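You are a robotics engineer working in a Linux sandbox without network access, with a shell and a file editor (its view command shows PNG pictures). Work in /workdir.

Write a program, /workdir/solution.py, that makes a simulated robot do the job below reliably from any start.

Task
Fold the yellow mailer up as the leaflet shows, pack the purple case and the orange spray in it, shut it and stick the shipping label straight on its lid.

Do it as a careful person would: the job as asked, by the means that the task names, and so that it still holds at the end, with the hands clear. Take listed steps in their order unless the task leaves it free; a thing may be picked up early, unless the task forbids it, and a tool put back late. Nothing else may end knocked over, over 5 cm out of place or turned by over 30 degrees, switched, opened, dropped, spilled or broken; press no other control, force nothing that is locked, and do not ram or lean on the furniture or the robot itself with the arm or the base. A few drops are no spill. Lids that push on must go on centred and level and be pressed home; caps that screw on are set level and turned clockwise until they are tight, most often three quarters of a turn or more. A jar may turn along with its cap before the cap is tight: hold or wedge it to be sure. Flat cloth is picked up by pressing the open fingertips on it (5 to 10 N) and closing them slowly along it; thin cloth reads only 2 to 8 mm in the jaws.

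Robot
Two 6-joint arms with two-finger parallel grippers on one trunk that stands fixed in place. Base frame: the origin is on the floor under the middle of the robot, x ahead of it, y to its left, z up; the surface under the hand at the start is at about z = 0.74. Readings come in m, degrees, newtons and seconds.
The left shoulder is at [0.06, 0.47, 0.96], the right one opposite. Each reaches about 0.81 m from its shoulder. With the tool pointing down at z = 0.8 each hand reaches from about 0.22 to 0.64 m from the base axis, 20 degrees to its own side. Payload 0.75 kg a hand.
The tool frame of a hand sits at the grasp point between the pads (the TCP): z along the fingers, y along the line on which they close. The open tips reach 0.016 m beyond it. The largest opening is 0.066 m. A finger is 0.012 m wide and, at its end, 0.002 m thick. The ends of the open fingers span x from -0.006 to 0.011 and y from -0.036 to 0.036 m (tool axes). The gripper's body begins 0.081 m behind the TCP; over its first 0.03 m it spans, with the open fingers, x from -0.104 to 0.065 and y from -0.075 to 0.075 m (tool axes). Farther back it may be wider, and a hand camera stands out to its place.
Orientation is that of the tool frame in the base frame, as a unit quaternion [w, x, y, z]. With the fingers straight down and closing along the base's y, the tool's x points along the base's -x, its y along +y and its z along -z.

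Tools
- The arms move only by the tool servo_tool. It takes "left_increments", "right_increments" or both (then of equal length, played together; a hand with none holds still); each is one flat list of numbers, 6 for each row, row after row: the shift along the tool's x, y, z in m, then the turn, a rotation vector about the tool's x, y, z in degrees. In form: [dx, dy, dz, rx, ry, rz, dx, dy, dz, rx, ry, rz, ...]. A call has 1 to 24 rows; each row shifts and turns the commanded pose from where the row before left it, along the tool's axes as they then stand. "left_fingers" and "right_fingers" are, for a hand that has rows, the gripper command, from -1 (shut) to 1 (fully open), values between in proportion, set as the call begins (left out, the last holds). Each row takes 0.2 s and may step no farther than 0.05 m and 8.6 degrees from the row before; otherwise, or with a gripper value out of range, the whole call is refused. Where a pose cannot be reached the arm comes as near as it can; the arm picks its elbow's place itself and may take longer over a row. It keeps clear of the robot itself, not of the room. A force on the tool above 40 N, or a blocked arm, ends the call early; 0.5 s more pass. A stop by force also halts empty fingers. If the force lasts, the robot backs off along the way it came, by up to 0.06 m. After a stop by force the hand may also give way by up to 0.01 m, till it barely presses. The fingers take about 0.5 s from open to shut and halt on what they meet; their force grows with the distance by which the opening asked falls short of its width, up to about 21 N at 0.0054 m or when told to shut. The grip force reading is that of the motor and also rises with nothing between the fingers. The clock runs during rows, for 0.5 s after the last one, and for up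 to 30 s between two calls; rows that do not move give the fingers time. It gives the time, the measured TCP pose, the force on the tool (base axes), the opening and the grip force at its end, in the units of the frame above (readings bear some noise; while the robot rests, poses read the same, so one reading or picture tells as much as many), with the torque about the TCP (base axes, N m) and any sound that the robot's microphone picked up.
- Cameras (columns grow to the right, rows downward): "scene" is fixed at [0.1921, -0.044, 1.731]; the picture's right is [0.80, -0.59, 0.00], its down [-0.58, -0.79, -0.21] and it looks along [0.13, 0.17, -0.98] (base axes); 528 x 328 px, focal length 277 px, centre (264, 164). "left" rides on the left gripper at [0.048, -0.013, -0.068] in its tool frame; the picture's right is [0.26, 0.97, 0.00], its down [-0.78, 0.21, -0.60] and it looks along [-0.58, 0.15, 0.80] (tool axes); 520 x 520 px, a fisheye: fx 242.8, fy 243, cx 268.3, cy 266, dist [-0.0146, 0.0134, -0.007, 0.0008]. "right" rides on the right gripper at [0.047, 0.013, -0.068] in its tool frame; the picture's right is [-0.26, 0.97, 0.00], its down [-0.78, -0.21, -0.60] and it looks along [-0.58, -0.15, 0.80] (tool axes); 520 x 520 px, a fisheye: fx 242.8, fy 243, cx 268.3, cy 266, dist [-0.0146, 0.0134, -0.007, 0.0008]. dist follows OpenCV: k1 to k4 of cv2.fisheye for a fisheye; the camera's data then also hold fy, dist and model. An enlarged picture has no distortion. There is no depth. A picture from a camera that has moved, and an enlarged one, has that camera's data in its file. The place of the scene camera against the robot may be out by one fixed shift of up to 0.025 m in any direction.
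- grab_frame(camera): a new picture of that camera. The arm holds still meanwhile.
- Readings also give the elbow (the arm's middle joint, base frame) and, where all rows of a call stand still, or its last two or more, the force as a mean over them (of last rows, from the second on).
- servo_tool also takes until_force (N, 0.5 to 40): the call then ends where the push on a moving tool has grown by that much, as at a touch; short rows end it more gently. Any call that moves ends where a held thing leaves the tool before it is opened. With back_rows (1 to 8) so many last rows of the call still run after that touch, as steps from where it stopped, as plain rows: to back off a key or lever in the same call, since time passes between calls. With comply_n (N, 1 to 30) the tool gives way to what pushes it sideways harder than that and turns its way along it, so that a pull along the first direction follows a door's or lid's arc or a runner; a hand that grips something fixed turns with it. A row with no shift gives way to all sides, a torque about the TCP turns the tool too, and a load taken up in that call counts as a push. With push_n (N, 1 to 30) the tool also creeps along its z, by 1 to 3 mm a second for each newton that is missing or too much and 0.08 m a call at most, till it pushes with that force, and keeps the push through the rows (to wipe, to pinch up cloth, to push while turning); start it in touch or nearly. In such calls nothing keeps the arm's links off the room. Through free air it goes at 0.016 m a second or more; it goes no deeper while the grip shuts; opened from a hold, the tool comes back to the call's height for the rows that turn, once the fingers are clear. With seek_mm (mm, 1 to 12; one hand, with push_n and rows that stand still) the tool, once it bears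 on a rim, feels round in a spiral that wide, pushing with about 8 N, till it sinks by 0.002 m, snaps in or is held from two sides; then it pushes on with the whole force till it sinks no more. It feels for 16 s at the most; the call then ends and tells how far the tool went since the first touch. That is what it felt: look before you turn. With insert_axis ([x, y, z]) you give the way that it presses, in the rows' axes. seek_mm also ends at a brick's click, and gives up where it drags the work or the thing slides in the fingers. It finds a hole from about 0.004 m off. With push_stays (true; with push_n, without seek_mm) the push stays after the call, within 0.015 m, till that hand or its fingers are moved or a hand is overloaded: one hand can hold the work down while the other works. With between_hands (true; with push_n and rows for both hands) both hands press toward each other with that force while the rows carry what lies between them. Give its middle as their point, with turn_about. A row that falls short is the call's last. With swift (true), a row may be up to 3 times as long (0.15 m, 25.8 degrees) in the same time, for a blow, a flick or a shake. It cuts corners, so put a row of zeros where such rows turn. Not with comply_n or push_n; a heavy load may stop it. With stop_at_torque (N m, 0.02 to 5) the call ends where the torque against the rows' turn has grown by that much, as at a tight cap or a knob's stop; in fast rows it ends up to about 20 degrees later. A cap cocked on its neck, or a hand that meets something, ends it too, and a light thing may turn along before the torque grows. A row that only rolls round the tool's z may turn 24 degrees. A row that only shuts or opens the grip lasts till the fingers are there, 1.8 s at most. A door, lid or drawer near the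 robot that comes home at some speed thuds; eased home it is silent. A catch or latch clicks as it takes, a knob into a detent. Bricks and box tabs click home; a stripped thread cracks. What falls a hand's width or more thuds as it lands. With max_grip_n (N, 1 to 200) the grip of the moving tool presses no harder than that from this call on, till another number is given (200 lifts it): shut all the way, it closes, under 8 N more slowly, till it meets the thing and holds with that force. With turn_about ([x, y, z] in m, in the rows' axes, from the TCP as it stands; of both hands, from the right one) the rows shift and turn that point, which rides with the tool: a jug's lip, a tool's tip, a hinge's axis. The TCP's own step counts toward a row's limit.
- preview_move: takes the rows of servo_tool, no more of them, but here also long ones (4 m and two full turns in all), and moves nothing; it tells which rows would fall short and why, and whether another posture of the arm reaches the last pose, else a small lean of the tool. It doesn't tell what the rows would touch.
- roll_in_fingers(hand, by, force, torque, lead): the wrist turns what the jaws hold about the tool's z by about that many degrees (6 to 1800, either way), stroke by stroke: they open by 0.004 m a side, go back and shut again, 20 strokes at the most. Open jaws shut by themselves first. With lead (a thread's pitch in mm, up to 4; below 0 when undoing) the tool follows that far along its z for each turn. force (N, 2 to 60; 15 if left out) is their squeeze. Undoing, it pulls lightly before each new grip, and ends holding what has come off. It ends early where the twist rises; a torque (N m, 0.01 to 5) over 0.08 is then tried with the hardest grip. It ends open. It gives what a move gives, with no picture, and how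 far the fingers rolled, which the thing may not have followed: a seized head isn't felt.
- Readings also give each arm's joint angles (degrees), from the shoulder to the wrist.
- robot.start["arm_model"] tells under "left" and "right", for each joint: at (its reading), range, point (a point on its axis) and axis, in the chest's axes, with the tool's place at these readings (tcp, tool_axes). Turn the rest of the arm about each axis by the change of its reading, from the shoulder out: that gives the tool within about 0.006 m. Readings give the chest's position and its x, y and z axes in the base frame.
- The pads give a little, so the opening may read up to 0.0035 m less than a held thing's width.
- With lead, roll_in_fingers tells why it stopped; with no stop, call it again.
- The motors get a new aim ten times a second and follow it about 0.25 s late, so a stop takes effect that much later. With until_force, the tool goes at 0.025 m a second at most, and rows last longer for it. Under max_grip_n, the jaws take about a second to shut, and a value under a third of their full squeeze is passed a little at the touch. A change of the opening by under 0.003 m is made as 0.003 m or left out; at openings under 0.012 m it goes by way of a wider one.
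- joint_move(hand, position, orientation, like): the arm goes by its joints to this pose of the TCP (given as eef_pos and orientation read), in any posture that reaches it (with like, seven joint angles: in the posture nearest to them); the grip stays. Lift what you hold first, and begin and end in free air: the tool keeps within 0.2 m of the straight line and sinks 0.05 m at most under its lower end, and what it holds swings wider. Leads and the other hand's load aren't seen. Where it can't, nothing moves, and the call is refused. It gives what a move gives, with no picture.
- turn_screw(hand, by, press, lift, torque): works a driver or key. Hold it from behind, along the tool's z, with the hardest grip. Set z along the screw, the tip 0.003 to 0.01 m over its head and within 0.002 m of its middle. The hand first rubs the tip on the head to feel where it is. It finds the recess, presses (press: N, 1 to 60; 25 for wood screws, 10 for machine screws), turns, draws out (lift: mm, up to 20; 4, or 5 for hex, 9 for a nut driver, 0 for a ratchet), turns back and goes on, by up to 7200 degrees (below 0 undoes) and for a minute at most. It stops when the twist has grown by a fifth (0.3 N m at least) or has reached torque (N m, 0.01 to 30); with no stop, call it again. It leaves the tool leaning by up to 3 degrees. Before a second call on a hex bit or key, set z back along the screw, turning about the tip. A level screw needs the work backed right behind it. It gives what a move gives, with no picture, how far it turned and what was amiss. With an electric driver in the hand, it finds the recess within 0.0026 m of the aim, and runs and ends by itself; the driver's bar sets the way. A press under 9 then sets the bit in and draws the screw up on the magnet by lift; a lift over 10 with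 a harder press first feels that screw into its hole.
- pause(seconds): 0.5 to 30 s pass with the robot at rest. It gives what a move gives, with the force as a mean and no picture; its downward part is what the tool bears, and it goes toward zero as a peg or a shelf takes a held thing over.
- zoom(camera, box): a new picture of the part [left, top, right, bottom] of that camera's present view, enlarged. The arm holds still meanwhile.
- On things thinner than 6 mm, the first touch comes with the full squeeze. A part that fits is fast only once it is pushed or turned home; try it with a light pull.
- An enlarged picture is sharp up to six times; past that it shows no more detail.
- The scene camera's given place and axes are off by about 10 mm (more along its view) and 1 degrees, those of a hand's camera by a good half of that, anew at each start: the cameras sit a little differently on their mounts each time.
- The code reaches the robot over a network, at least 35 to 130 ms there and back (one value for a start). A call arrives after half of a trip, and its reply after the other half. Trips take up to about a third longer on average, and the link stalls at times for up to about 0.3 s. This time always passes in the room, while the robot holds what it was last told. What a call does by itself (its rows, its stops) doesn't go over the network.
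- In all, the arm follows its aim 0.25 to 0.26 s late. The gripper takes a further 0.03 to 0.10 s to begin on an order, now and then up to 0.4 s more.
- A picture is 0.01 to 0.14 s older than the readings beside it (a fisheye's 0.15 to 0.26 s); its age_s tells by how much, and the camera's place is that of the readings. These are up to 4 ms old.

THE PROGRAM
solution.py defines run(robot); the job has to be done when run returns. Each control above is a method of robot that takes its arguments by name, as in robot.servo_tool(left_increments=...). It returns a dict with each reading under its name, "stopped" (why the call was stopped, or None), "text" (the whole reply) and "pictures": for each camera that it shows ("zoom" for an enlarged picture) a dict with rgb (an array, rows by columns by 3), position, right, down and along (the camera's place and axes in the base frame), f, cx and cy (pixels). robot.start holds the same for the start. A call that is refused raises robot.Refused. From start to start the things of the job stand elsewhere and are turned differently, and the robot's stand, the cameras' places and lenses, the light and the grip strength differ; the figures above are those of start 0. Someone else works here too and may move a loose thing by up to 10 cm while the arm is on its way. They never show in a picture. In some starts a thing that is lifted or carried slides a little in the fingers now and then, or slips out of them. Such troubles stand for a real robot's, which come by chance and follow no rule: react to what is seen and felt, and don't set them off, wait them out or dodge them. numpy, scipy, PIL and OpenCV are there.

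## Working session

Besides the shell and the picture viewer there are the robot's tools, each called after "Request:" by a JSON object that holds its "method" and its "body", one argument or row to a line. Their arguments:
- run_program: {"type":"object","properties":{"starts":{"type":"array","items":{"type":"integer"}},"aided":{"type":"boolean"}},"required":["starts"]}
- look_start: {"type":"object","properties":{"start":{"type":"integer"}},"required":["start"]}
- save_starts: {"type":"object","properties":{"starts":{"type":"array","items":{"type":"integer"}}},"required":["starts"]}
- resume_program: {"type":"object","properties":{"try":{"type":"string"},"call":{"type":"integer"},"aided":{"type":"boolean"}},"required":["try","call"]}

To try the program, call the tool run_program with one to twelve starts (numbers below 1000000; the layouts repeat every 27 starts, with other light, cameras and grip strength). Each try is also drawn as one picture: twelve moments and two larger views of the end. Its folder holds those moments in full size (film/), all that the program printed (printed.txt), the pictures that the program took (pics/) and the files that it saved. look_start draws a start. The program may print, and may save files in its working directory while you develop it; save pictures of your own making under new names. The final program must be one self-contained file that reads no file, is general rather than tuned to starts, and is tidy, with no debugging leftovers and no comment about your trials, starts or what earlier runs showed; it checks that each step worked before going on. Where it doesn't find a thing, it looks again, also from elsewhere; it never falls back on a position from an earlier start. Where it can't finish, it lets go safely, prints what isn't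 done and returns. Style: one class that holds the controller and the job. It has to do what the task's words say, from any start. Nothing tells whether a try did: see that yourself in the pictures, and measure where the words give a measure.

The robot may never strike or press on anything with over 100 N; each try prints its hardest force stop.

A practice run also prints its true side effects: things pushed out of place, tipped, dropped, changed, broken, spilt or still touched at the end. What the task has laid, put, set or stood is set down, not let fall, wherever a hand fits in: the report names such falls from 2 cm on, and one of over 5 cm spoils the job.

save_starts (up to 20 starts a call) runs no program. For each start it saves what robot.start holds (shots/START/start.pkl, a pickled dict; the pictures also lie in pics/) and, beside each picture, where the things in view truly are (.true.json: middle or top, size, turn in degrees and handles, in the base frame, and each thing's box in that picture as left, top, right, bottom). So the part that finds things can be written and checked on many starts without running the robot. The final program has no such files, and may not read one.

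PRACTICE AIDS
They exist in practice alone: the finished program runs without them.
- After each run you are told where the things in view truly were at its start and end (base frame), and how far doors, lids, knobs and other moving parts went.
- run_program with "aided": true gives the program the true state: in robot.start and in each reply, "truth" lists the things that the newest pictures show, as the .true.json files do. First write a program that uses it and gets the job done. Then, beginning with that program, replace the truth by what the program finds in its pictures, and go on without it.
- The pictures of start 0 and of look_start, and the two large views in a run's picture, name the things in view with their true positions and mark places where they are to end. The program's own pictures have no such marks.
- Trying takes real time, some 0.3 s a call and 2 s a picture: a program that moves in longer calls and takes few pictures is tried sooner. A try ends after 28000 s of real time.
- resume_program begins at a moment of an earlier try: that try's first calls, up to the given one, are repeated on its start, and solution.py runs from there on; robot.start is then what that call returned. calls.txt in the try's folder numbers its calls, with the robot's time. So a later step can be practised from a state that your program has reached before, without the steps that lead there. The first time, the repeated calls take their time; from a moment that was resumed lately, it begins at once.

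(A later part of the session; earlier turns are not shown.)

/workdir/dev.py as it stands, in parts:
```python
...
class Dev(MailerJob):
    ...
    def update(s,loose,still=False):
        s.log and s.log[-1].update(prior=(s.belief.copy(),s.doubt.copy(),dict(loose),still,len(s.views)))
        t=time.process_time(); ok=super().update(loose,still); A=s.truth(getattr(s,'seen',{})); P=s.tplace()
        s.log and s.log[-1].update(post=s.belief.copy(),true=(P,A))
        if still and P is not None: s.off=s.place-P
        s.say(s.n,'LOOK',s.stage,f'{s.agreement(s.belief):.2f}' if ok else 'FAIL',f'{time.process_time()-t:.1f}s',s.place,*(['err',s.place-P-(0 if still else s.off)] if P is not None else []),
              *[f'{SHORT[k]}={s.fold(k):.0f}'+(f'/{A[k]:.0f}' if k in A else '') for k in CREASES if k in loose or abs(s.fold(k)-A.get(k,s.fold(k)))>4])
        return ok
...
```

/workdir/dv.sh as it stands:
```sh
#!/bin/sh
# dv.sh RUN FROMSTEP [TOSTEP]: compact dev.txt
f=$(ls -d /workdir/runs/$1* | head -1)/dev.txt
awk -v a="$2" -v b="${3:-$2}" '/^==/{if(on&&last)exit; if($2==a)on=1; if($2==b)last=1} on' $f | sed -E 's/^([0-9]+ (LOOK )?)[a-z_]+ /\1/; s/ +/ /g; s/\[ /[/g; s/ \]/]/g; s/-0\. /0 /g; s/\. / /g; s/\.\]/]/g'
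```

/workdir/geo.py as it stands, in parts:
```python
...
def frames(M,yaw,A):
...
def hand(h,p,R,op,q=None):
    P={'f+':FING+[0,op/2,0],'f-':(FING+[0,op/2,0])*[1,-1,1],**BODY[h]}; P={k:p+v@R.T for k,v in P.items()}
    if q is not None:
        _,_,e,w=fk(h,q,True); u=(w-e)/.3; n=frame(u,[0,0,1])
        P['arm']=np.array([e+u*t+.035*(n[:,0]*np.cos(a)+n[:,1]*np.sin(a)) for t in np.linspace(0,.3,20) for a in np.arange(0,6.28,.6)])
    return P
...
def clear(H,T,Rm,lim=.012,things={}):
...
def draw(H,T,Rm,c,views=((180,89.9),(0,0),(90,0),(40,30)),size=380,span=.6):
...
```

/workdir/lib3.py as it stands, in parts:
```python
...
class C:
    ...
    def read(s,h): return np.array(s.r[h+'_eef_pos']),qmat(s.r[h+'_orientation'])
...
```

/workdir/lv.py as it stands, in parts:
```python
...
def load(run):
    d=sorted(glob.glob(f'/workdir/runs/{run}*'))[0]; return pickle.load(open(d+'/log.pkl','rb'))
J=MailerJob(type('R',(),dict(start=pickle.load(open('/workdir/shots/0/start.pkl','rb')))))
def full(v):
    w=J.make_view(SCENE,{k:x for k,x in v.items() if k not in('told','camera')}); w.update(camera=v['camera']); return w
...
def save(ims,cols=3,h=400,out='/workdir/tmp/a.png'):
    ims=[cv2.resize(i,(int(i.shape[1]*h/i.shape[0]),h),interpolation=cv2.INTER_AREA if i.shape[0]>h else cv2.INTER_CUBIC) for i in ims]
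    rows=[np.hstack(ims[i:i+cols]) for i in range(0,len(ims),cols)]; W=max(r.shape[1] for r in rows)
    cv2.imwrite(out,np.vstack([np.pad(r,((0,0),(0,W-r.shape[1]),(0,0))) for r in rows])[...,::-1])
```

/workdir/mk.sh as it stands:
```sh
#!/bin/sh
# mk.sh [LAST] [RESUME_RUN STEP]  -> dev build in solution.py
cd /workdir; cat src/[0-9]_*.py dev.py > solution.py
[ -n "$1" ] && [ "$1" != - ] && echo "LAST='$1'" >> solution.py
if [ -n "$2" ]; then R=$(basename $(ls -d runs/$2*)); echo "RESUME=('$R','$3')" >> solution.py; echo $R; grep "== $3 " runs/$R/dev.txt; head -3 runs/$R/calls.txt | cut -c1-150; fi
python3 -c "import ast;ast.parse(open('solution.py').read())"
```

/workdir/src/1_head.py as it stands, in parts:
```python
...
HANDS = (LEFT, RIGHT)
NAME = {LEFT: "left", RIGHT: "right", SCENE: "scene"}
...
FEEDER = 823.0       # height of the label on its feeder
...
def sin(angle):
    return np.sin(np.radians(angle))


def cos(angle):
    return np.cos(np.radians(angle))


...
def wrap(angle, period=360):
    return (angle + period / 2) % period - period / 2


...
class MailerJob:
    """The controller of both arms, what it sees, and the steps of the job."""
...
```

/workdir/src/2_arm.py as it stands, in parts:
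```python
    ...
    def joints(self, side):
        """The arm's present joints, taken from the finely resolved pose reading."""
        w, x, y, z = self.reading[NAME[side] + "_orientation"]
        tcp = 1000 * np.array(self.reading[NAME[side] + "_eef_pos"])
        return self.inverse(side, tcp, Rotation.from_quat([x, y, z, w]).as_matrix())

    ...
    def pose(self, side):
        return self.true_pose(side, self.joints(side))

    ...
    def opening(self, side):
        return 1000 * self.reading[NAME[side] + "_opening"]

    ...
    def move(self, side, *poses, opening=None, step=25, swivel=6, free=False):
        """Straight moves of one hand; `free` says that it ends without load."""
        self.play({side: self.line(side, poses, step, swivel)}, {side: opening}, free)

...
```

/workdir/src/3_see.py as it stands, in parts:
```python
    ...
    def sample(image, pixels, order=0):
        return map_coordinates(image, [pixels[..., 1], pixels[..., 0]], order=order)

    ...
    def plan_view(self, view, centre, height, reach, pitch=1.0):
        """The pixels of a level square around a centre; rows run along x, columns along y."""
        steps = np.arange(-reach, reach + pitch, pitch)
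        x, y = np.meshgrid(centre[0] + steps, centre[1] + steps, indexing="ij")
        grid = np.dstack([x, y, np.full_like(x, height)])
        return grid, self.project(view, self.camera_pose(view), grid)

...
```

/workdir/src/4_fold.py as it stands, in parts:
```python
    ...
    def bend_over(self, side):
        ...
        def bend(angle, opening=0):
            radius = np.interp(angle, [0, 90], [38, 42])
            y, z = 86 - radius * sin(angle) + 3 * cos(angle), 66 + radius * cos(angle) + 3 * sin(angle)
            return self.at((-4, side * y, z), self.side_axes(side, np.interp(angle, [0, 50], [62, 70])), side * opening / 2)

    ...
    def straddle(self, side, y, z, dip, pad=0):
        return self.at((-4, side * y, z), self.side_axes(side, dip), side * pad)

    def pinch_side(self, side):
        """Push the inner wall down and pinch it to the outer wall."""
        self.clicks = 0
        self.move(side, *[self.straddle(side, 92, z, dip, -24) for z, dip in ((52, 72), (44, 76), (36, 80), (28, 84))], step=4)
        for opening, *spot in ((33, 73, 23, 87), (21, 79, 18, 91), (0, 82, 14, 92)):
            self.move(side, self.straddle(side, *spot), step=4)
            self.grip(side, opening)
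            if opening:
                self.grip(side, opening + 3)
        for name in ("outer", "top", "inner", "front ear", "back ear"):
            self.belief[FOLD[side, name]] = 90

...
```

```bash
cd /workdir && python3 -c "
from PIL import Image
im=Image.open('runs/074_start0/film.png'); im.crop((0,600,1280,1000)).save('tmp/a.png')"; sed -n 1,200p geo.py | cut -c1-240
```

```text
"offline geometry: articulated blank, grippers, room; clearances and drawing (dev only)"
import numpy as np, cv2
from kin import *
def mir(P,sx,sy): return [(x*sx,y*sy) for x,y in P]
def sym(P): return P+[(x,-y) for x,y in P[::-1]]
EAR=[(62.1,85),(119.9,85),(118.1,115.2),(103.8,140),(66,140),(62.1,135.6)]
WING=[(124.8,77),(125.9,85.9),(129.8,94.6),(136.4,103.7),(146.7,113.7),(160.9,124),(173,131.1),(211.3,131.2),(230.6,77)]
# name: parent, pivot, axis, polygon
PAN={'floor':(None,(0,0),(0,0),sym([(-59,88),(59,88)])),
 'F':('floor',(-59,0),(0,1),sym([(-111.4,.1),(-112.8,5.2),(-116.7,9.2),(-122.1,10.8),(-122.2,85.3),(-59,85.3)])),
 'B':('floor',(59,0),(0,-1),sym([(59,85.3),(122,85.3)])),
 'lid':('B',(122,0),(0,-1),sym([(122,77.8),(237,77.8)])),
 'tuck':('lid',(237,0),(0,-1),sym([(237,72.7),(271.9,72.7),(280.3,71),(287.5,66.2),(292.2,59.1),(293.9,50.7)]))}
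for n,s in(('L',1),('R',-1)):
    PAN[n+'fe']=('F',(0,85*s),(s,0),mir(EAR,-1,s)); PAN[n+'be']=('B',(0,85*s),(s,0),mir(EAR,1,s)); PAN[n+'w']=('lid',(0,77*s),(s,0),mir(WING,1,s))
    PAN[n+'o']=('floor',(0,88*s),(s,0),mir([(-60.7,88),(60.7,88),(60.7,151),(-60.7,151)],1,s))
    PAN[n+'t']=(n+'o',(0,151*s),(s,0),mir([(-56.4,151),(56.4,151),(56.4,158),(-56.4,158)],1,s))
    PAN[n+'i']=(n+'t',(0,158*s),(s,0),mir([(-56.4,158),(56.4,158),(53.4,219.3),(43.5,219.3),(40.5,222.2),(21.5,222.2),(18.5,219.3),(-18.5,219.3),(-21.5,222.2),(-40.5,222.2),(-43.5,219.3),(-53.4,219.3)],1,s))
NAMES={'front wall':'F','back wall':'B','lid':'lid','tuck flap':'tuck'}
for n,s in(('L','left '),('R','right ')): NAMES.update({s+'front ear':n+'fe',s+'back ear':n+'be',s+'lid wing':n+'w',s+'outer wall':n+'o',s+'wall top':n+'t',s+'inner wall':n+'i'})
def frames(M,yaw,A):
    "flat coordinates (m, z=0 mid card) -> world"
    R=rz(yaw); t=np.array([M[0],M[1],.7495+A.get('lift',0)*1e-3])
    for k,ax,pv in(('pitch',(0,-1,0),(-.059,0,0)),('rollL',(-1,0,0),(0,.088,0)),('rollR',(1,0,0),(0,-.088,0))):
        Q=rot(np.array(ax)*A.get(k,0)); t=t+R@(pv-Q@pv); R=R@Q
    T={'floor':(R,t)}
    for n,(par,pv,ax,_) in PAN.items():
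        if par:
            R,t=T[par]; Q=rot(np.array([*ax,0])*A.get(n,0)); p=np.array([*pv,0])*1e-3; T[n]=(R@Q,t+R@(p-Q@p))
    return T
def polysdf(P,G):
    P=np.array(P,float)*1e-3; a=P[None]; b=np.roll(P,-1,0)[None]; g=G[:,None,:2]; e=b-a
    t=np.clip(((g-a)*e).sum(-1)/(e*e).sum(-1),0,1); d=np.linalg.norm(g-a-e*t[...,None],axis=-1).min(1)
    cr=((a[...,1]>g[...,1])!=(b[...,1]>g[...,1]))&(g[...,0]<a[...,0]+(g[...,1]-a[...,1])*e[...,0]/np.where(e[...,1]==0,1e-9,e[...,1]))
    d=np.where(cr.sum(1)%2,-d,d); z=abs(G[:,2])-.0015
    return np.minimum(np.maximum(d,z),0)+np.hypot(np.maximum(d,0),np.maximum(z,0))
def boxsdf(lo,hi,G):
    d=np.maximum(np.array(lo)-G,G-np.array(hi)); return np.minimum(d.max(1),0)+np.linalg.norm(np.maximum(d,0),axis=1)
SEC=[(0,-2,9,0,2),(-8,-5,10.5,0,4.5),(-50,-20.5,18,4.4,23),(-68,-27,27,6,25),(-90,-27,27,7,26)]
def ring(x0,x1,y0,y1,z,st):
    nx,ny=int((x1-x0)/st)+2,int((y1-y0)/st)+2
    return [(x,y,z) for x in np.linspace(x0,x1,nx) for y in(y0,y1)]+[(x,y,z) for y in np.linspace(y0,y1,ny) for x in(x0,x1)]
S_=np.array(SEC[::-1],float)
FING=np.array([p for z in[*np.arange(0,-90,-2.)] for p in ring(*[np.interp(z,S_[:,0],S_[:,k]) for k in(1,2,3,4)],z,4 if z>-20 else 9)])*1e-3
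def blocks(h): 
    c=-13 if h=='left' else 13
    return {'rail':((-19,-76,-117),(19,76,-88)),'cam':((36,c-14,-112),(65,c+14,-84)),'mount':((-116,-24,-158),(-40,24,-108)),'body':((-40,-38,-150),(38,38,-100)),'wrist':((-33,-33,-250),(33,33,-150))}
def surf(lo,hi,st=8):
    g=np.stack(np.meshgrid(*[np.linspace(a,b,int((b-a)/st)+2) for a,b in zip(lo,hi)],indexing='ij'),-1).reshape(-1,3)
    return g[((g==lo)|(g==hi)).any(1)]*1e-3
BODY={h:{k:surf(*v) for k,v in blocks(h).items()} for h in SH}
def hand(h,p,R,op,q=None):
    P={'f+':FING+[0,op/2,0],'f-':(FING+[0,op/2,0])*[1,-1,1],**BODY[h]}; P={k:p+v@R.T for k,v in P.items()}
    if q is not None:
        _,_,e,w=fk(h,q,True); u=(w-e)/.3; n=frame(u,[0,0,1])
        P['arm']=np.array([e+u*t+.035*(n[:,0]*np.cos(a)+n[:,1]*np.sin(a)) for t in np.linspace(0,.3,20) for a in np.arange(0,6.28,.6)])
    return P
def room(M0):
    x,y=M0[:2]
    return {'platform':((-.3,-.62,.775),(.177,.62,.848)),'board':((x-.133,y-.39,.6),(x+.317,y+.39,.748)),'feeder':((x+.094,y-.372,.7),(x+.212,y-.252,.823)),'label':((x+.07,y-.337,.8225),(x+.15,y-.287,.8235)),'table':((.1,-.6,.6),(1,.7,.74))
from scipy.spatial import cKDTree
def clear(H,T,Rm,lim=.012,things={}):
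    "H: hand -> parts; returns {(hand,part,obstacle):distance} for all below lim"
    out={}
    for h,P in H.items():
        for k,G in P.items():
            lo,hi=G.min(0)-lim,G.max(0)+lim
            for n,b in Rm.items():
                if (lo<b[1]).all() and (hi>b[0]).all(): out[h[0],k,n]=boxsdf(*b,G).min()
            for n in('purple case','orange spray'):
                if n in things: t=things[n]; sz=np.array(t['size'])/2; out[h[0],k,n[7:]]=boxsdf(-sz,sz,(G-t['centre'])@rz(t['yaw'])).min()
            for n,(R,t) in T.items():
                L=(G-t)@R; poly=np.array(PAN[n][3])*1e-3; m=(abs(L[:,2])<lim+.002)&(L[:,:2]>poly.min(0)-lim).all(1)&(L[:,:2]<poly.max(0)+lim).all(1)
                if m.any(): out[h[0],k,n]=polysdf(PAN[n][3],L[m]).min()
    if len(H)==2:
        for k,G in H['left'].items():
            for j,Q in H['right'].items():
                if (G.min(0)-.03<Q.max(0)).all() and (G.max(0)+.03>Q.min(0)).all(): out['l',k,'r '+j]=cKDTree(Q).query(G[::2],distance_upper_bound=.03)[0].min()-.012
    return {k:v for k,v in out.items() if v<lim}
def draw(H,T,Rm,c,views=((180,89.9),(0,0),(90,0),(40,30)),size=380,span=.6):
    ims=[]
    for az,el in views:
        W=rz(az)@ry(el); d,r,u=W[:,0],-W[:,1],W[:,2]
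        if el>80: r,u=np.array([0,-1,0]),np.array([1,0,0])
        im=np.full((size,size,3),255,np.uint8); px=lambda G:np.round(np.c_[(G-c)@r,-(G-c)@u]*size/span+size/2).astype(np.int32); it=[]
        for n,(lo,hi) in Rm.items():
            G=np.array([[x,y,z] for x in(lo[0],hi[0]) for y in(lo[1],hi[1]) for z in(max(lo[2],.74),hi[2])]); cv2.polylines(im,[cv2.convexHull(px(G))],True,(90,160,90))
        for n,(R,t) in T.items():
            G=np.c_[np.array(PAN[n][3])*1e-3,np.zeros(len(PAN[n][3]))]@R.T+t; it.append((G.mean(0)@d,px(G),(235,190,50) if R[:,2]@d<0 else (200,140,30)))
        for h,P in H.items():
            for k,G in P.items(): it.append((G.mean(0)@d,cv2.convexHull(px(G)),(120,130,200) if h=='left' else (200,120,120)))
        for _,P,col in sorted(it,key=lambda a:-a[0]):
            o=im.copy(); cv2.fillPoly(o,[P],col); im=cv2.addWeighted(o,.7,im,.3,0); cv2.polylines(im,[P],True,(40,40,40))
        ims.append(im)
    return np.hstack(ims)
```

View /workdir/tmp/a.png

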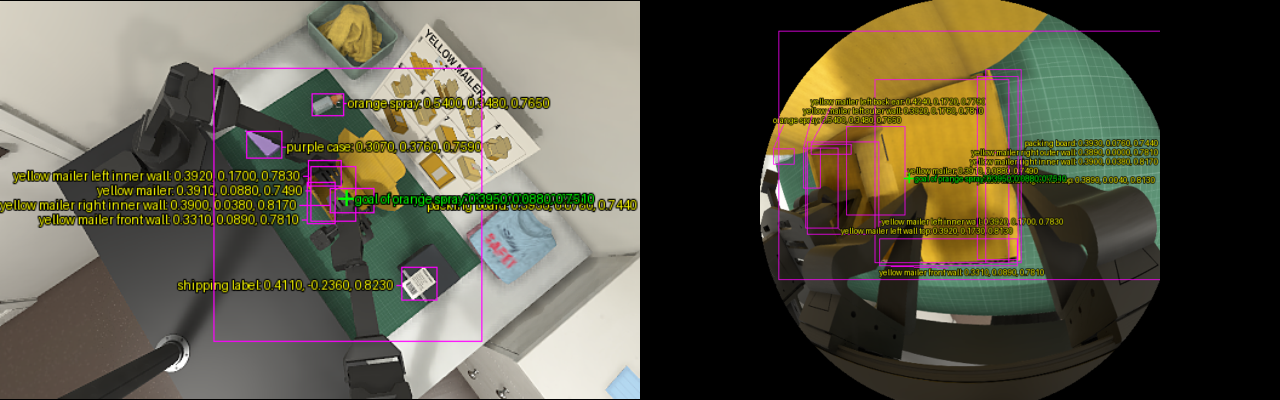

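```bash
cd /workdir && cat > cl.py <<'E'
"cl.py RUN N [N...]: clearances of both hands to the true mailer at logged calls; draws the last to tmp/a.png"
import sys,glob,pickle,numpy as np,geo,cv2
exec(''.join(open(f).read() for f in sorted(glob.glob('/workdir/src/[0-9]_*.py'))))
d=glob.glob(f'runs/{sys.argv[1]}*')[0]; log=pickle.load(open(d+'/log.pkl','rb')); ns=list(map(int,sys.argv[2:]))
snaps=sorted((pickle.load(open(f,'rb')) for f in glob.glob(d+'/snap_*.pkl')),key=lambda s:s['n']); S=[s for s in snaps if s['n']<=ns[0]][-1]
j=MailerJob.__new__(MailerJob); j.__dict__.update(S); T=dict(S['things']); np.set_printoptions(precision=1,suppress=True,linewidth=200)
for e in log:
    if e['n']<=S['n']: continue
    j.reading.update(e['r']); T.update({t['name']:t for t in e['r'].get('truth',[])})
    if 'post' in e: j.belief=e['post']
    if e['n'] in ns:
        A={geo.NAMES[n[14:]]:t['now'] for n,t in T.items() if n[14:] in geo.NAMES}; m=T['yellow mailer']; M=np.array(m['centre'][:2])+S['off'][:2]*1e-3; A['lift']=m['centre'][2]*1e3-749.5
        F=geo.frames(M,wrap(m['yaw']+90,180)+S['off'][2],A); H={}
        for h in HANDS: p,R=j.pose(h); H[NAME[h]]=geo.hand(NAME[h],p*1e-3,R,j.opening(h)*1e-3,j.joints(h))
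        room=geo.room(np.array(T['packing board']['centre'][:2])-[.092,0]); c=geo.clear(H,F,room,.004,{k:T[k] for k in('purple case','orange spray') if k in T})
        print(e['n'],' '.join(f'{a}.{b}/{o}={v*1e3:.0f}' for (a,b,o),v in c.items()))
        if e['n']==ns[-1]: print({k:round(v) for k,v in A.items()}); cv2.imwrite('tmp/a.png',geo.draw(H,F,room,np.array([*M,.84]),((180,89.9),(0,0),(90,0)),420,.5)[...,::-1])
E
python3 cl.py 074 252 253 254 256 257 258; python3 - <<'E'
import pickle
L=pickle.load(open('/workdir/runs/074_start0/log.pkl','rb')); print(L[-1]['r']['text'][:900])
E
```

```text
252 l.f+/Lfe=2 l.f+/Lbe=2 l.f+/Lt=4 l.f+/Li=-1 l.f-/Lfe=3 l.f-/Lbe=3 l.f-/Lo=1 r.f+/Ri=-1 r.f-/Ri=-1
253 l.f+/Lfe=2 l.f+/Lbe=2 l.f+/Lt=4 l.f+/Li=-1 l.f-/Lfe=3 l.f-/Lbe=3 l.f-/Lo=1 r.f+/Ri=-1 r.f-/Ri=-1
254 l.f+/Lfe=2 l.f+/Lbe=2 l.f+/Li=-1 l.f-/Lfe=3 l.f-/Lbe=3 l.f-/Lo=1 r.f-/Ri=-1
256 l.f+/Lfe=2 l.f+/Lbe=2 l.f+/Li=-1 l.f-/Lfe=3 l.f-/Lbe=3 l.f-/Lo=1 r.f-/Ri=-1
257 l.f+/Lfe=2 l.f+/Lbe=2 l.f+/Lt=4 l.f+/Li=-1 l.f-/Lfe=3 l.f-/Lbe=3 l.f-/Lo=1 r.f+/Ro=-1 r.f+/Rt=-1 r.f-/Ri=-1
258 l.f+/Lfe=3 l.f+/Lbe=3 l.f+/Li=-1 l.f-/Lfe=3 l.f-/Lbe=3 l.f-/Lo=0 r.f+/Ro=-1 r.f+/Rt=-1 r.f-/Ri=-1
{'Rbe': 94, 'Ro': 90, 'Rt': 74, 'Ri': 11, 'B': 90, 'Rw': -2, 'Rfe': 94, 'lid': -29, 'F': 88, 'Lo': 90, 'Lfe': 90, 'Lbe': 90, 'tuck': -1, 'Lw': 0, 'Li': 100, 'Lt': 80, 'lift': 0}
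clock: 546.6
left_eef_pos: [0.3848, 0.1754, 0.7775]
left_orientation: [0.013, 1.0, 0.016, -0.007]
left_ft_force: [-5.1, 3.8, -0.7]
left_wrist_torque: [-0.29, -0.38, 0.02]
left_opening: 0.0083
left_grip_force: 21.2
left_joint angles: [41.4, 33.2, 0.0, 98.9, 2.2, 47.4, -138.3]
left_elbow: [0.2211, 0.328, 1.1782]
right_eef_pos: [0.3869, 0.0156, 0.8299]
right_orientation: [-0.062, 0.988, -0.019, 0.139]
right_ft_force: [0.9, 2.9, 3.8]
right_wrist_torque: [0.03, -0.04, -0.05]
right_opening: 0.0488
right_grip_force: 2.5
right_joint angles: [59.6, 45.6, 0.0, 65.3, -12.7, 55.6, -112.3]
right_elbow: [0.1898, -0.249, 1.127]
right joints allow a turn about the tool's z of: [280.0, -60.0]
chest position: [-0.0001, -0.0001, 0.96]
chest axes: [[1.0, 0.0, 0.0002], [0.0, 1.0, 0.0001], [-0.0002, -0.0001, 1.0]]
stops so far: 1, the hardest at 40 N
stopped in row 11 (right hand): the force on the tool passe
```

View /workdir/tmp/a.png

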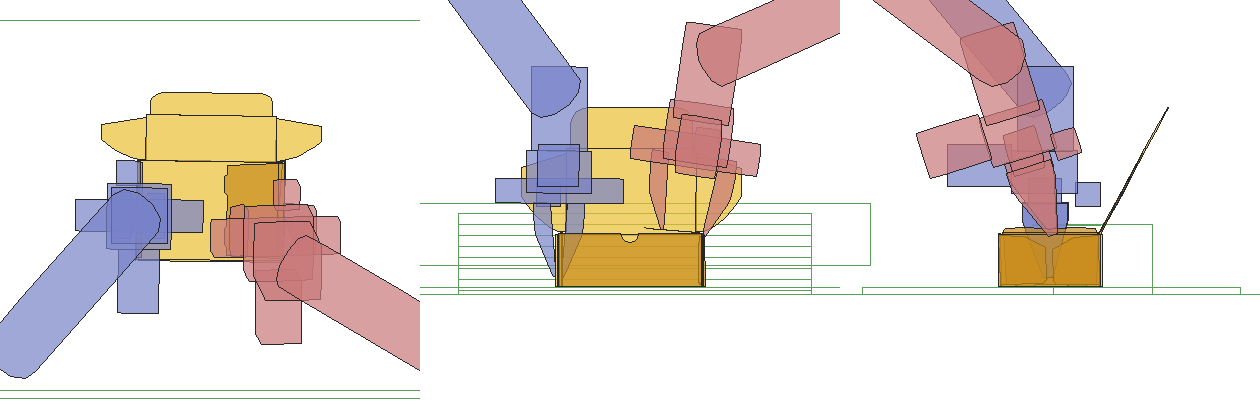

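```bash
cd /workdir && python3 - <<'E'
p='src/4_fold.py'; s=open(p).read()
s=s.replace('''            y, z = 86 - radius * sin(angle) + 3 * cos(angle), 66 + radius * cos(angle) + 3 * sin(angle)
''','''            y, z = max(53, 86 - radius * sin(angle) + 3 * cos(angle)), 66 + radius * cos(angle) + 3 * sin(angle)
''')
s=s.replace('''        self.move(side, *[self.straddle(side, 92, z, dip, -24) for z, dip in ((52, 72), (44, 76), (36, 80), (28, 84))], step=4)
''','''        for spot in ((98, 48, 72), (94, 41, 76), (92, 35, 80), (92, 28, 84)):
            self.move(side, self.straddle(side, *spot, -24), step=4)
''')
s=s.replace('''        for spot in ((98, 48, 72), (94, 41, 76), (92, 35, 80), (92, 28, 84)):
            self.move(side, self.straddle(side, *spot, -24), step=4)
''','''        way = (98, 48, 72), (94, 41, 76), (92, 35, 80), (92, 28, 84)
        self.move(side, *[self.straddle(side, *spot, -24) for spot in way], step=4)
''')
open(p,'w').write(s)
E
sh mk.sh - 074 close_right_side | head -2
```

```text
074_start0
== close_right_side from call 247
```

Request:
{"method": "resume_program", "body": {
  "try": "074_start0",
  "call": 247,
  "aided": true
}}

```text
start 0: the program ran to its end; ended at 827 s after 171 calls; force stops 0; side effects: none; picture: runs/075_start0/film.png
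truly, at the start (base frame, m): yellow mailer middle [0.3, 0.076, 0.749], turned -90.0 degrees; purple case middle [0.306, 0.376, 0.759], turned -174.0 degrees; yellow mailer inside top [0.304, 0.076, 0.751], turned -90.0 degrees; orange spray middle [0.539, 0.348, 0.765], turned -96.0 degrees; shipping label middle [0.41, -0.236, 0.823], turned -90.0 degrees; yellow mailer right back ear middle [0.389, -0.035, 0.749], turned to 0.0 degrees (shut 90.0, open 0.0); yellow mailer right outer wall middle [0.3, -0.044, 0.749], turned to 0.0 degrees (shut 90.0, open 0.0); yellow mailer right wall top middle [0.3, -0.079, 0.749], turned to -0.0 degrees (shut 90.0, open 0.0); yellow mailer right inner wall middle [0.3, -0.113, 0.749], turned to -0.0 degrees (shut 90.0, open 0.0); yellow mailer back wall middle [0.391, 0.076, 0.749], turned to -0.0 degrees (shut 90.0, open 0.0); packing board middle [0.392, 0.076, 0.744], turned -90.0 degrees; yellow mailer right lid wing middle [0.48, -0.024, 0.749], turned to 0.0 degrees (shut 90.0, open 0.0); yellow mailer right front ear middle [0.211, -0.035, 0.749], turned to -0.0 degrees (shut 90.0, open 0.0); yellow mailer lid middle [0.479, 0.076, 0.749], turned to 0.0 degrees (shut 90.0, open 0.0); yellow mailer front wall middle [0.21, 0.076, 0.749], turned to 0.0 degrees (shut 90.0, open 0.0); label feeder middle [0.453, -0.236, 0.785], turned -90.0 degrees
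truly, at the end (base frame, m): yellow mailer middle [0.394, 0.088, 0.749], turned -85.0 degrees; yellow mailer inside top [0.398, 0.089, 0.751], turned -85.0 degrees; shipping label middle [0.411, -0.236, 0.823], turned -90.0 degrees; yellow mailer left wall top middle [0.388, 0.173, 0.813], turned to 88.7 degrees (shut 90.0, open 0.0); yellow mailer left outer wall middle [0.387, 0.177, 0.781], turned to 89.6 degrees (shut 90.0, open 0.0); yellow mailer left front ear middle [0.355, 0.171, 0.78], turned to 89.5 degrees (shut 90.0, open 0.0); yellow mailer left inner wall middle [0.388, 0.17, 0.782], turned to 90.7 degrees (shut 90.0, open 0.0); yellow mailer left lid wing middle [0.389, 0.163, 0.787], turned to 94.8 degrees (shut 90.0, open 0.0); yellow mailer right wall top middle [0.401, 0.003, 0.813], turned to 86.2 degrees (shut 90.0, open 0.0); label feeder middle [0.454, -0.236, 0.785], turned -90.0 degrees; yellow mailer right outer wall middle [0.401, 0.0, 0.781], turned to 89.6 degrees (shut 90.0, open 0.0); yellow mailer lid middle [0.395, 0.088, 0.81], turned to 91.4 degrees (shut 90.0, open 0.0); yellow mailer right lid wing middle [0.401, 0.014, 0.787], turned to 95.8 degrees (shut 90.0, open 0.0); yellow mailer right inner wall middle [0.401, 0.007, 0.782], turned to 93.1 degrees (shut 90.0, open 0.0); yellow mailer front wall middle [0.335, 0.084, 0.781], turned to 89.5 degrees (shut 90.0, open 0.0); yellow mailer tuck flap middle [0.338, 0.084, 0.78], turned to 88.1 degrees (shut 90.0, open 0.0)
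truly, parts that move: yellow mailer right back ear turns from 90 (shut) to 0 (open) degrees: 0 at the start, -4 to 146.5 on the way, 89.5 at the end; yellow mailer right outer wall turns from 90 (shut) to 0 (open) degrees: 0 at the start, -0.1 to 90.4 on the way, 89.6 at the end; yellow mailer right wall top turns from 90 (shut) to 0 (open) degrees: -0 at the start, -0 to 99.6 on the way, 86.2 at the end; yellow mailer right inner wall turns from 90 (shut) to 0 (open) degrees: -0 at the start, -0 to 108.1 on the way, 93.1 at the end; yellow mailer back wall turns from 90 (shut) to 0 (open) degrees: -0 at the start, -0 to 91.2 on the way, 90.9 at the end; yellow mailer right lid wing turns from 90 (shut) to 0 (open) degrees: 0 at the start, -1.5 to 161 on the way, 95.8 at the end; yellow mailer right front ear turns from 90 (shut) to 0 (open) degrees: -0 at the start, -9.9 to 143.4 on the way, 89.5 at the end; yellow mailer lid turns from 90 (shut) to 0 (open) degrees: 0 at the start, -29.9 to 91.5 on the way, 91.4 at the end
Stopped: the label was not found. Not done: stick label
```

```bash
cd /workdir; sh dv.sh 075 close_right_side stick_label | sed -E 's/ F\[[^]]*\]//g' | cut -c1-170 | awk 'NR>10' | grep -v "op65\.[0-9] M[^=]*$\|op66\.[0-9] M[^=]*$" ; cat lv.py | cut -c1-220
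```

```text
257 r[-3 -72 68] e[3 4 8] op47.9 M[2.9 0.9 0.3] Rt=62
258 r[-5 -64 37] e[3 4 7] op47.9 M[2.9 0.9 0.3] Ri=21 Rt=100
259 r[-5 -69 29] e[2 4 6] op47.9 M[2.9 0.9 0.3] Ri=33
260 r[-4 -71 27] e[3 2 5] op33.3 M[2.9 0.9 0.3] Ri=44
261 r[-5 -71 28] e[3 2 6] op36.3 M[2.9 0.9 0.3]
262 r[-5 -74 23] e[3 5 6] op36.3 M[2.9 0.9 0.3] Ri=50
263 r[-5 -76 22] e[3 3 5] op23.8 M[2.9 1.9 0.3] Ri=61
264 r[-5 -76 22] e[3 3 5] op25.1 M[2.9 1.9 0.3]
265 r[-5 -76 22] e[3 6 9] op24.8 M[2.9 1.9 0.3]
266 r[-4 -77 21] e[3 5 8] op21.5 M[2.9 1.9 0.3] Ri=73 Rt=90
267 r[-2 -80 22] e[6 -1 10] op11.6 M[4.9 2.9 0.3] Ri=108 Rt=70
268 r[0 -82 21] e[7 2 9] op9.2 M[5.9 2.9 1.3] Rt=73
269 r[-2 -81 20] e[5 4 9] op12.2 M[3.9 0.9 1.3]
270 HEARD heard: click, click
270 r[-1 -84 18] e[6 0 8] op9.2 M[3.9 1.9 1.3] Ri=100 Rt=80
271 r[-4 -84 18] e[4 1 2] op8.6 M[2.9 0.9 0.3]
272 r[-5 -84 18] e[3 1 2] op27.4 M[2.9 0.9 0.3]
273 r[-30 -83 106] e[0 2 3]f op27.4 M[2.9 0.9 0.3] F=89
274 r[-21 -198 171] e[2 0 0] op27.4 M[2.9 0.9 0.3]
275 l[-6 87 21] e[1 4 -3] op8.3 M[1.9 1.9 0.3]
276 l[-4 85 15] e[2 3 2] op8.3 M[2.9 -0.1 0.3]
277 l[-4 85 15] e[2 3 1] op28.4 M[2.9 -0.1 0.3] Li=99
278 l[-4 84 104] e[2 2 0]f op28.4 M[2.9 -0.1 0.3]
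279 l[1 198 192] e[1 1 1]f op28.4 M[2.9 -0.1 0.3]
280 r[1 -197 191] e[0 0 -1]f op27.4 M[2.9 -0.1 0.3]
283 LOOK 0.94 0.4s [393.7 89.9 0.2] err [0.8 -0.1 -0.1] lid=-27 Lt=90/80 Li=90/99 Rt=90/80 Ri=90/99
== pack_case from call 283
291 l[-85 284 5] e[0 0 -1] op55.1 M[-0.8 0.1 0.1]
292 l[-85 284 5] e[0 0 -1] op55.1 M[-0.8 0.1 0.1]
293 l[-87 283 129] e[-2 -1 -1]f op55.1 M[-0.8 0.1 0.1]
294 l[-4 186 147] e[-2 0 -3]f op55.1 M[-0.8 0.1 0.1]
295 l[-1 -3 23] e[1 1 2]f op55.1 M[-0.8 0.1 0.1]
296 l[-1 -3 9] e[1 1 1] op55.1 M[-0.8 0.1 0.1]
== pack_spray from call 300
308 l[150 265 11] e[0 -3 0] op33.3 M[-2.8 1.1 0.1]
309 l[150 265 11] e[0 -3 0] op33.3 M[-2.8 1.1 0.1]
310 l[151 265 129] e[0 -4 -1]f op33.3 M[-2.8 1.1 0.1]
311 l[0 189 149] e[2 3 -1]f op33.3 M[-2.8 1.1 0.1]
312 l[-3 -4 50] e[-1 -1 2]f op33.3 M[-2.8 1.1 0.1]
313 l[-1 -3 36] e[1 0 1] op33.3 M[-2.8 1.1 0.1]
314 l[-1 -3 35] e[1 1 0] op48.2 M[-2.8 1.1 0.1]
315 l[-2 -3 129] e[0 1 -1]f op48.2 M[-2.8 1.1 0.1]
== fold_tuck from call 317
321 LOOK 0.95 0.5s [391.3 91.4 0.5] err [0.5 0.5 0.1] lid=-27 tuck=-2 Lt=90/80 Li=90/99 Rt=90/80 Ri=90/99
322 r[-22 -145 146] e[0 -1 2]f op55.4 M[-0.5 -0.5 -0.1]
323 r[-22 -80 85] e[0 -1 1]f op55.4 M[-0.5 -0.5 -0.1]
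324 r[-23 -76 69] e[-1 9 18] op55.8 M[-0.5 -0.5 -0.1] Rt=85 Ri=94
326 l[128 168 203] e[0 -2 2]f op43.9 M[-0.5 0.5 -0.1]
327 l[130 54 201] e[2 1 0]f op43.9 M[0.5 0.5 -0.1]
328 l[131 53 201] e[2 0 0] op2.0 M[0.5 0.5 -0.1]
329 l[72 53 173] e[-1 0 2] op2.0 M[0.5 0.5 -0.1] tuck=109 lid=-26
330 l[92 53 201] e[1 0 1] op2.0 M[0.5 0.5 -0.1] tuck=57
331 l[92 53 201] e[1 0 1] op39.9 M[0.5 0.5 -0.1] tuck=55
332 l[92 168 201] e[1 -2 1] op39.9 M[0.5 0.5 -0.1] B=90
333 l[0 197 190] e[0 0 -1]f op39.9 M[0.5 0.5 -0.1]
336 LOOK 0.94 0.5s [392.6 91.5 0.3] err [0.7 -0.4 -0] lid=-26/-26 tuck=54 Rt=90/86
== fold_left_wing from call 336
337 l[106 155 163] e[0 0 2]f op39.9 M[0.3 0.4 0]
338 l[88 81 123] e[0 0 0]f op39.9 M[0.3 0.4 0]
339 l[88 81 121] e[0 0 -2] op5.9 M[0.3 0.4 0]
340 l[83 79 124] e[0 3 -2] op6.3 M[0.3 0.4 0] Lw=97 lid=-24
342 l[84 81 123] e[0 2 -1] op5.9 M[0.3 0.4 0] Lw=56 lid=-26
343 l[84 80 123] e[0 1 -1] op23.8 M[0.3 0.4 0]
344 l[61 112 199] e[1 1 -1] op23.8 M[0.3 0.4 0]
345 l[45 148 150] e[0 0 0]f op43.9 M[0.3 0.4 0]
348 LOOK 0.94 0.6s [393.9 91 0.2] err [1 -0.9 -0.2] lid=-26 Lw=58/56 Lt=89/80 Rt=90/86
349 l[81 106 134] e[1 0 1]f op43.9 M[0 0.9 0.2]
350 l[79 64 135] e[2 1 0] op43.9 M[0 -0.1 0.2] Lw=110 lid=-30
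351 l[78 64 132] e[2 1 -3] op36.0 M[0 -0.1 0.2] Lw=114
352 l[79 23 134] e[2 1 0] op36.3 M[0 -0.1 0.2] Lw=142 lid=-28
353 STOP stopped in row 1 (left hand): the held thing left the tool; the commanded pose is now the measured one
354 l[77 19 132] e[0 -3 -3] op21.1 M[-2 2.9 2.2] Lw=159 lid=-25
356 l[78 19 132] e[1 -3 -3] op66.0 M[-2 2.9 2.2] lid=-26 Lw=122
357 l[61 20 144] e[-1 -1 2] op66.0 M[-2 2.9 2.2] Lw=95
360 r[-20 -184 153] e[2 0 -1] op55.4 M[-3 0.9 2.2]
363 LOOK 0.95 0.6s [391.3 92 2.5] err [0.4 0 0.2] lid=-25 tuck=54 Lw=98/95 Lt=89/80 Li=90/99
== fold_right_wing from call 363
364 l[-23 143 145] e[-1 -2 0]f op56.1 M[-0.4 0 -0.2]
365 l[-22 80 86] e[0 0 1]f op56.1 M[-0.4 0 -0.2]
366 l[-15 79 72] e[7 -6 20] op55.4 M[-0.4 0 -0.2] Lt=89 Li=92
367 r[103 -155 160] e[-2 0 -2]f op39.6 M[-0.4 0 -0.2]
368 r[87 -81 122] e[0 1 -1]f op39.6 M[-0.4 0 -0.2]
369 r[88 -80 123] e[1 1 -1] op5.0 M[-0.4 0 -0.2]
370 r[85 -77 128] e[3 -1 2] op5.3 M[-0.4 0 -0.2] Rw=98 lid=-23
372 r[85 -79 127] e[2 0 2] op5.0 M[0.6 0 -0.2] Rw=60 lid=-26
373 r[85 -79 127] e[1 0 2] op24.1 M[0.6 0 -0.2] Rw=56
374 r[58 -111 199] e[1 0 -1] op24.1 M[0.6 0 -0.2]
375 r[44 -149 149] e[0 -1 -1]f op44.2 M[0.6 0 -0.2]
378 LOOK 0.92 0.5s [392.3 92.1 2.7] err [0.5 0.1 0.4] lid=-26 Rw=58/56
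379 r[79 -105 134] e[-2 1 1]f op44.2 M[-0.5 -0.1 -0.4]
380 r[78 -64 134] e[2 -1 -1] op44.2 M[-0.5 -0.1 -0.4] Rw=108 lid=-29
381 r[81 -63 135] e[4 0 0] op36.3 M[-0.5 -0.1 0.6] Rw=112
382 r[79 -22 133] e[2 0 -2] op33.7 M[-0.5 -0.1 0.6] Rw=145 lid=-26
383 r[79 -22 133] e[2 0 -2] op21.1 M[-0.5 -0.1 -0.4] Rw=161 lid=-22
385 r[80 -22 132] e[3 0 -2] op66.0 M[-0.5 -0.1 0.6] Rw=117 lid=-26
386 r[63 -21 139] e[1 1 -3] op66.0 M[-0.5 -0.1 0.6] Rw=96
389 l[-24 185 157] e[-2 0 2] op56.1 M[-0.5 -0.1 0.6]
392 LOOK 0.94 0.6s [392.1 91.9 3] err [0.2 0 -0.3] lid=-25 tuck=54 Rw=95/96
== shut_lid from call 392
393 l[-24 145 147] e[-2 -1 1]f op56.1 M[-0.2 0 0.3]
394 l[-22 81 86] e[0 0 1]f op56.1 M[-0.2 0 0.3]
395 l[-14 80 73] e[8 -7 20] op56.1 M[-0.2 0 0.3]
396 r[126 -127 158] e[-3 3 0]f op45.9 M[-0.2 0 0.3]
397 r[130 -42 155] e[1 0 -2]f op45.9 M[-0.2 0 0.3]
398 r[32 -41 172] e[1 0 4]f op46.2 M[-0.2 0 0.3] tuck=69 lid=12
399 r[-13 -38 124] e[-3 2 4]f op46.5 M[-0.2 0 0.3] tuck=105 lid=45
400 r[-28 -36 100] e[-4 4 1]f op46.9 M[-0.2 0 0.3] lid=60
401 r[-35 -40 84] e[1 0 0] op46.5 M[-0.2 0 0.3] tuck=110 lid=70
402 l[-23 183 156] e[-1 -3 0] op56.1 M[0.8 0 0.3] tuck=107
403 STOP stopped in row 4 (right hand): the held thing left the tool; the commanded pose is now the measured one
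404 r[-35 -31 93] e[5 -3 -1] op45.5 M[2.8 0 2.3] tuck=102 lid=73
405 r[-43 -30 92] e[6 -2 -1] op63.7 M[2.8 0 2.3]
406 r[-48 -30 67] e[4 -2 1] op63.7 M[2.8 0 2.3] tuck=88 lid=91
408 r[-49 -30 169] e[4 -2 -3] op63.7 M[2.8 -1 2.3]
409 r[3 -199 188] e[3 -2 -3]f op63.7 M[2.8 -1 2.3]
412 LOOK 0.96 0.5s [395.8 91 5] err [0.9 0.1 -0.4] lid=90 tuck=90
== stick_label from call 412
413 r[3 -281 189] e[0 -3 -2]f op63.7 M[-0.9 -0.1 0.4]
415 r[-35 -357 201] e[2 2 1]f op63.7 M[-0.9 -0.1 0.4]
417 r[63 -200 200] e[0 -1 -1]f op63.7 M[-0.9 -0.1 0.4]
TROUBLE 418 the label was not found
"log viewer helpers (dev): L=load(run); overlay(entry) draws the model on a logged view"
import pickle,glob,numpy as np,cv2
exec(''.join(open(f).read() for f in sorted(glob.glob('/workdir/src/[0-9]_*.py'))))
np.set_printoptions(precision=1,suppress=True,linewidth=200)
def load(run):
    d=sorted(glob.glob(f'/workdir/runs/{run}*'))[0]; return pickle.load(open(d+'/log.pkl','rb'))
J=MailerJob(type('R',(),dict(start=pickle.load(open('/workdir/shots/0/start.pkl','rb')))))
def full(v):
    w=J.make_view(SCENE,{k:x for k,x in v.items() if k not in('told','camera')}); w.update(camera=v['camera']); return w
def overlay(v,b,spots=False):
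    im=v['rgb'].copy(); w=full(v); pose=J.camera_pose(w,b); c,px,_=J.silhouette(w,pose,*J.edge_points(b))
    for p in px: cv2.circle(im,tuple(int(x) for x in p.round()),1,(255,0,0),-1)
    if spots:
        for p in w['spots']: im[int(round(p[1])),int(round(p[0]))]=0,0,255
    return im
def save(ims,cols=3,h=400,out='/workdir/tmp/a.png'):
    ims=[cv2.resize(i,(int(i.shape[1]*h/i.shape[0]),h),interpolation=cv2.INTER_AREA if i.shape[0]>h else cv2.INTER_CUBIC) for i in ims]
    rows=[np.hstack(ims[i:i+cols]) for i in range(0,len(ims),cols)]; W=max(r.shape[1] for r in rows)
    cv2.imwrite(out,np.vstack([np.pad(r,((0,0),(0,W-r.shape[1]),(0,0))) for r in rows])[...,::-1])
```

```bash
cd /workdir && cat > tmp/t.py <<'E'
exec(open('/workdir/lv.py').read())
L=load('075'); ims=[]; ims2=[]
for e in L:
    if 'view' in e and e['stage']=='stick_label':
        J.belief=e['belief']; v=full(e['view']); ims.append(v['rgb'])
        grid,px=J.plan_view(v,(410,-236),FEEDER,100); pl=np.dstack([J.sample(v['rgb'][...,k],px,1) for k in range(3)])
        _,s,val=(J.sample(c,px,1) for c in v['hsv']); m=((s<.2)&(val>125)).astype(np.uint8)*255
        ims2+= [pl[::-1,::-1],np.dstack([m]*3)[::-1,::-1]]
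        print(s[90:110,90:110].mean(),np.percentile(val[70:130,85:115],[10,50,90]))
ims2=[cv2.resize(i,(260,260)) for i in ims2]
cv2.imwrite('tmp/a.png',np.vstack([np.hstack(ims),np.hstack(ims2)])[...,::-1])
E
python3 tmp/t.py
```

```text
0.04898758 [172.6 236.9 254.8]
0.05588372 [159.5 223.1 244.9]
0.017888028 [167.8 229.3 242.8]
```

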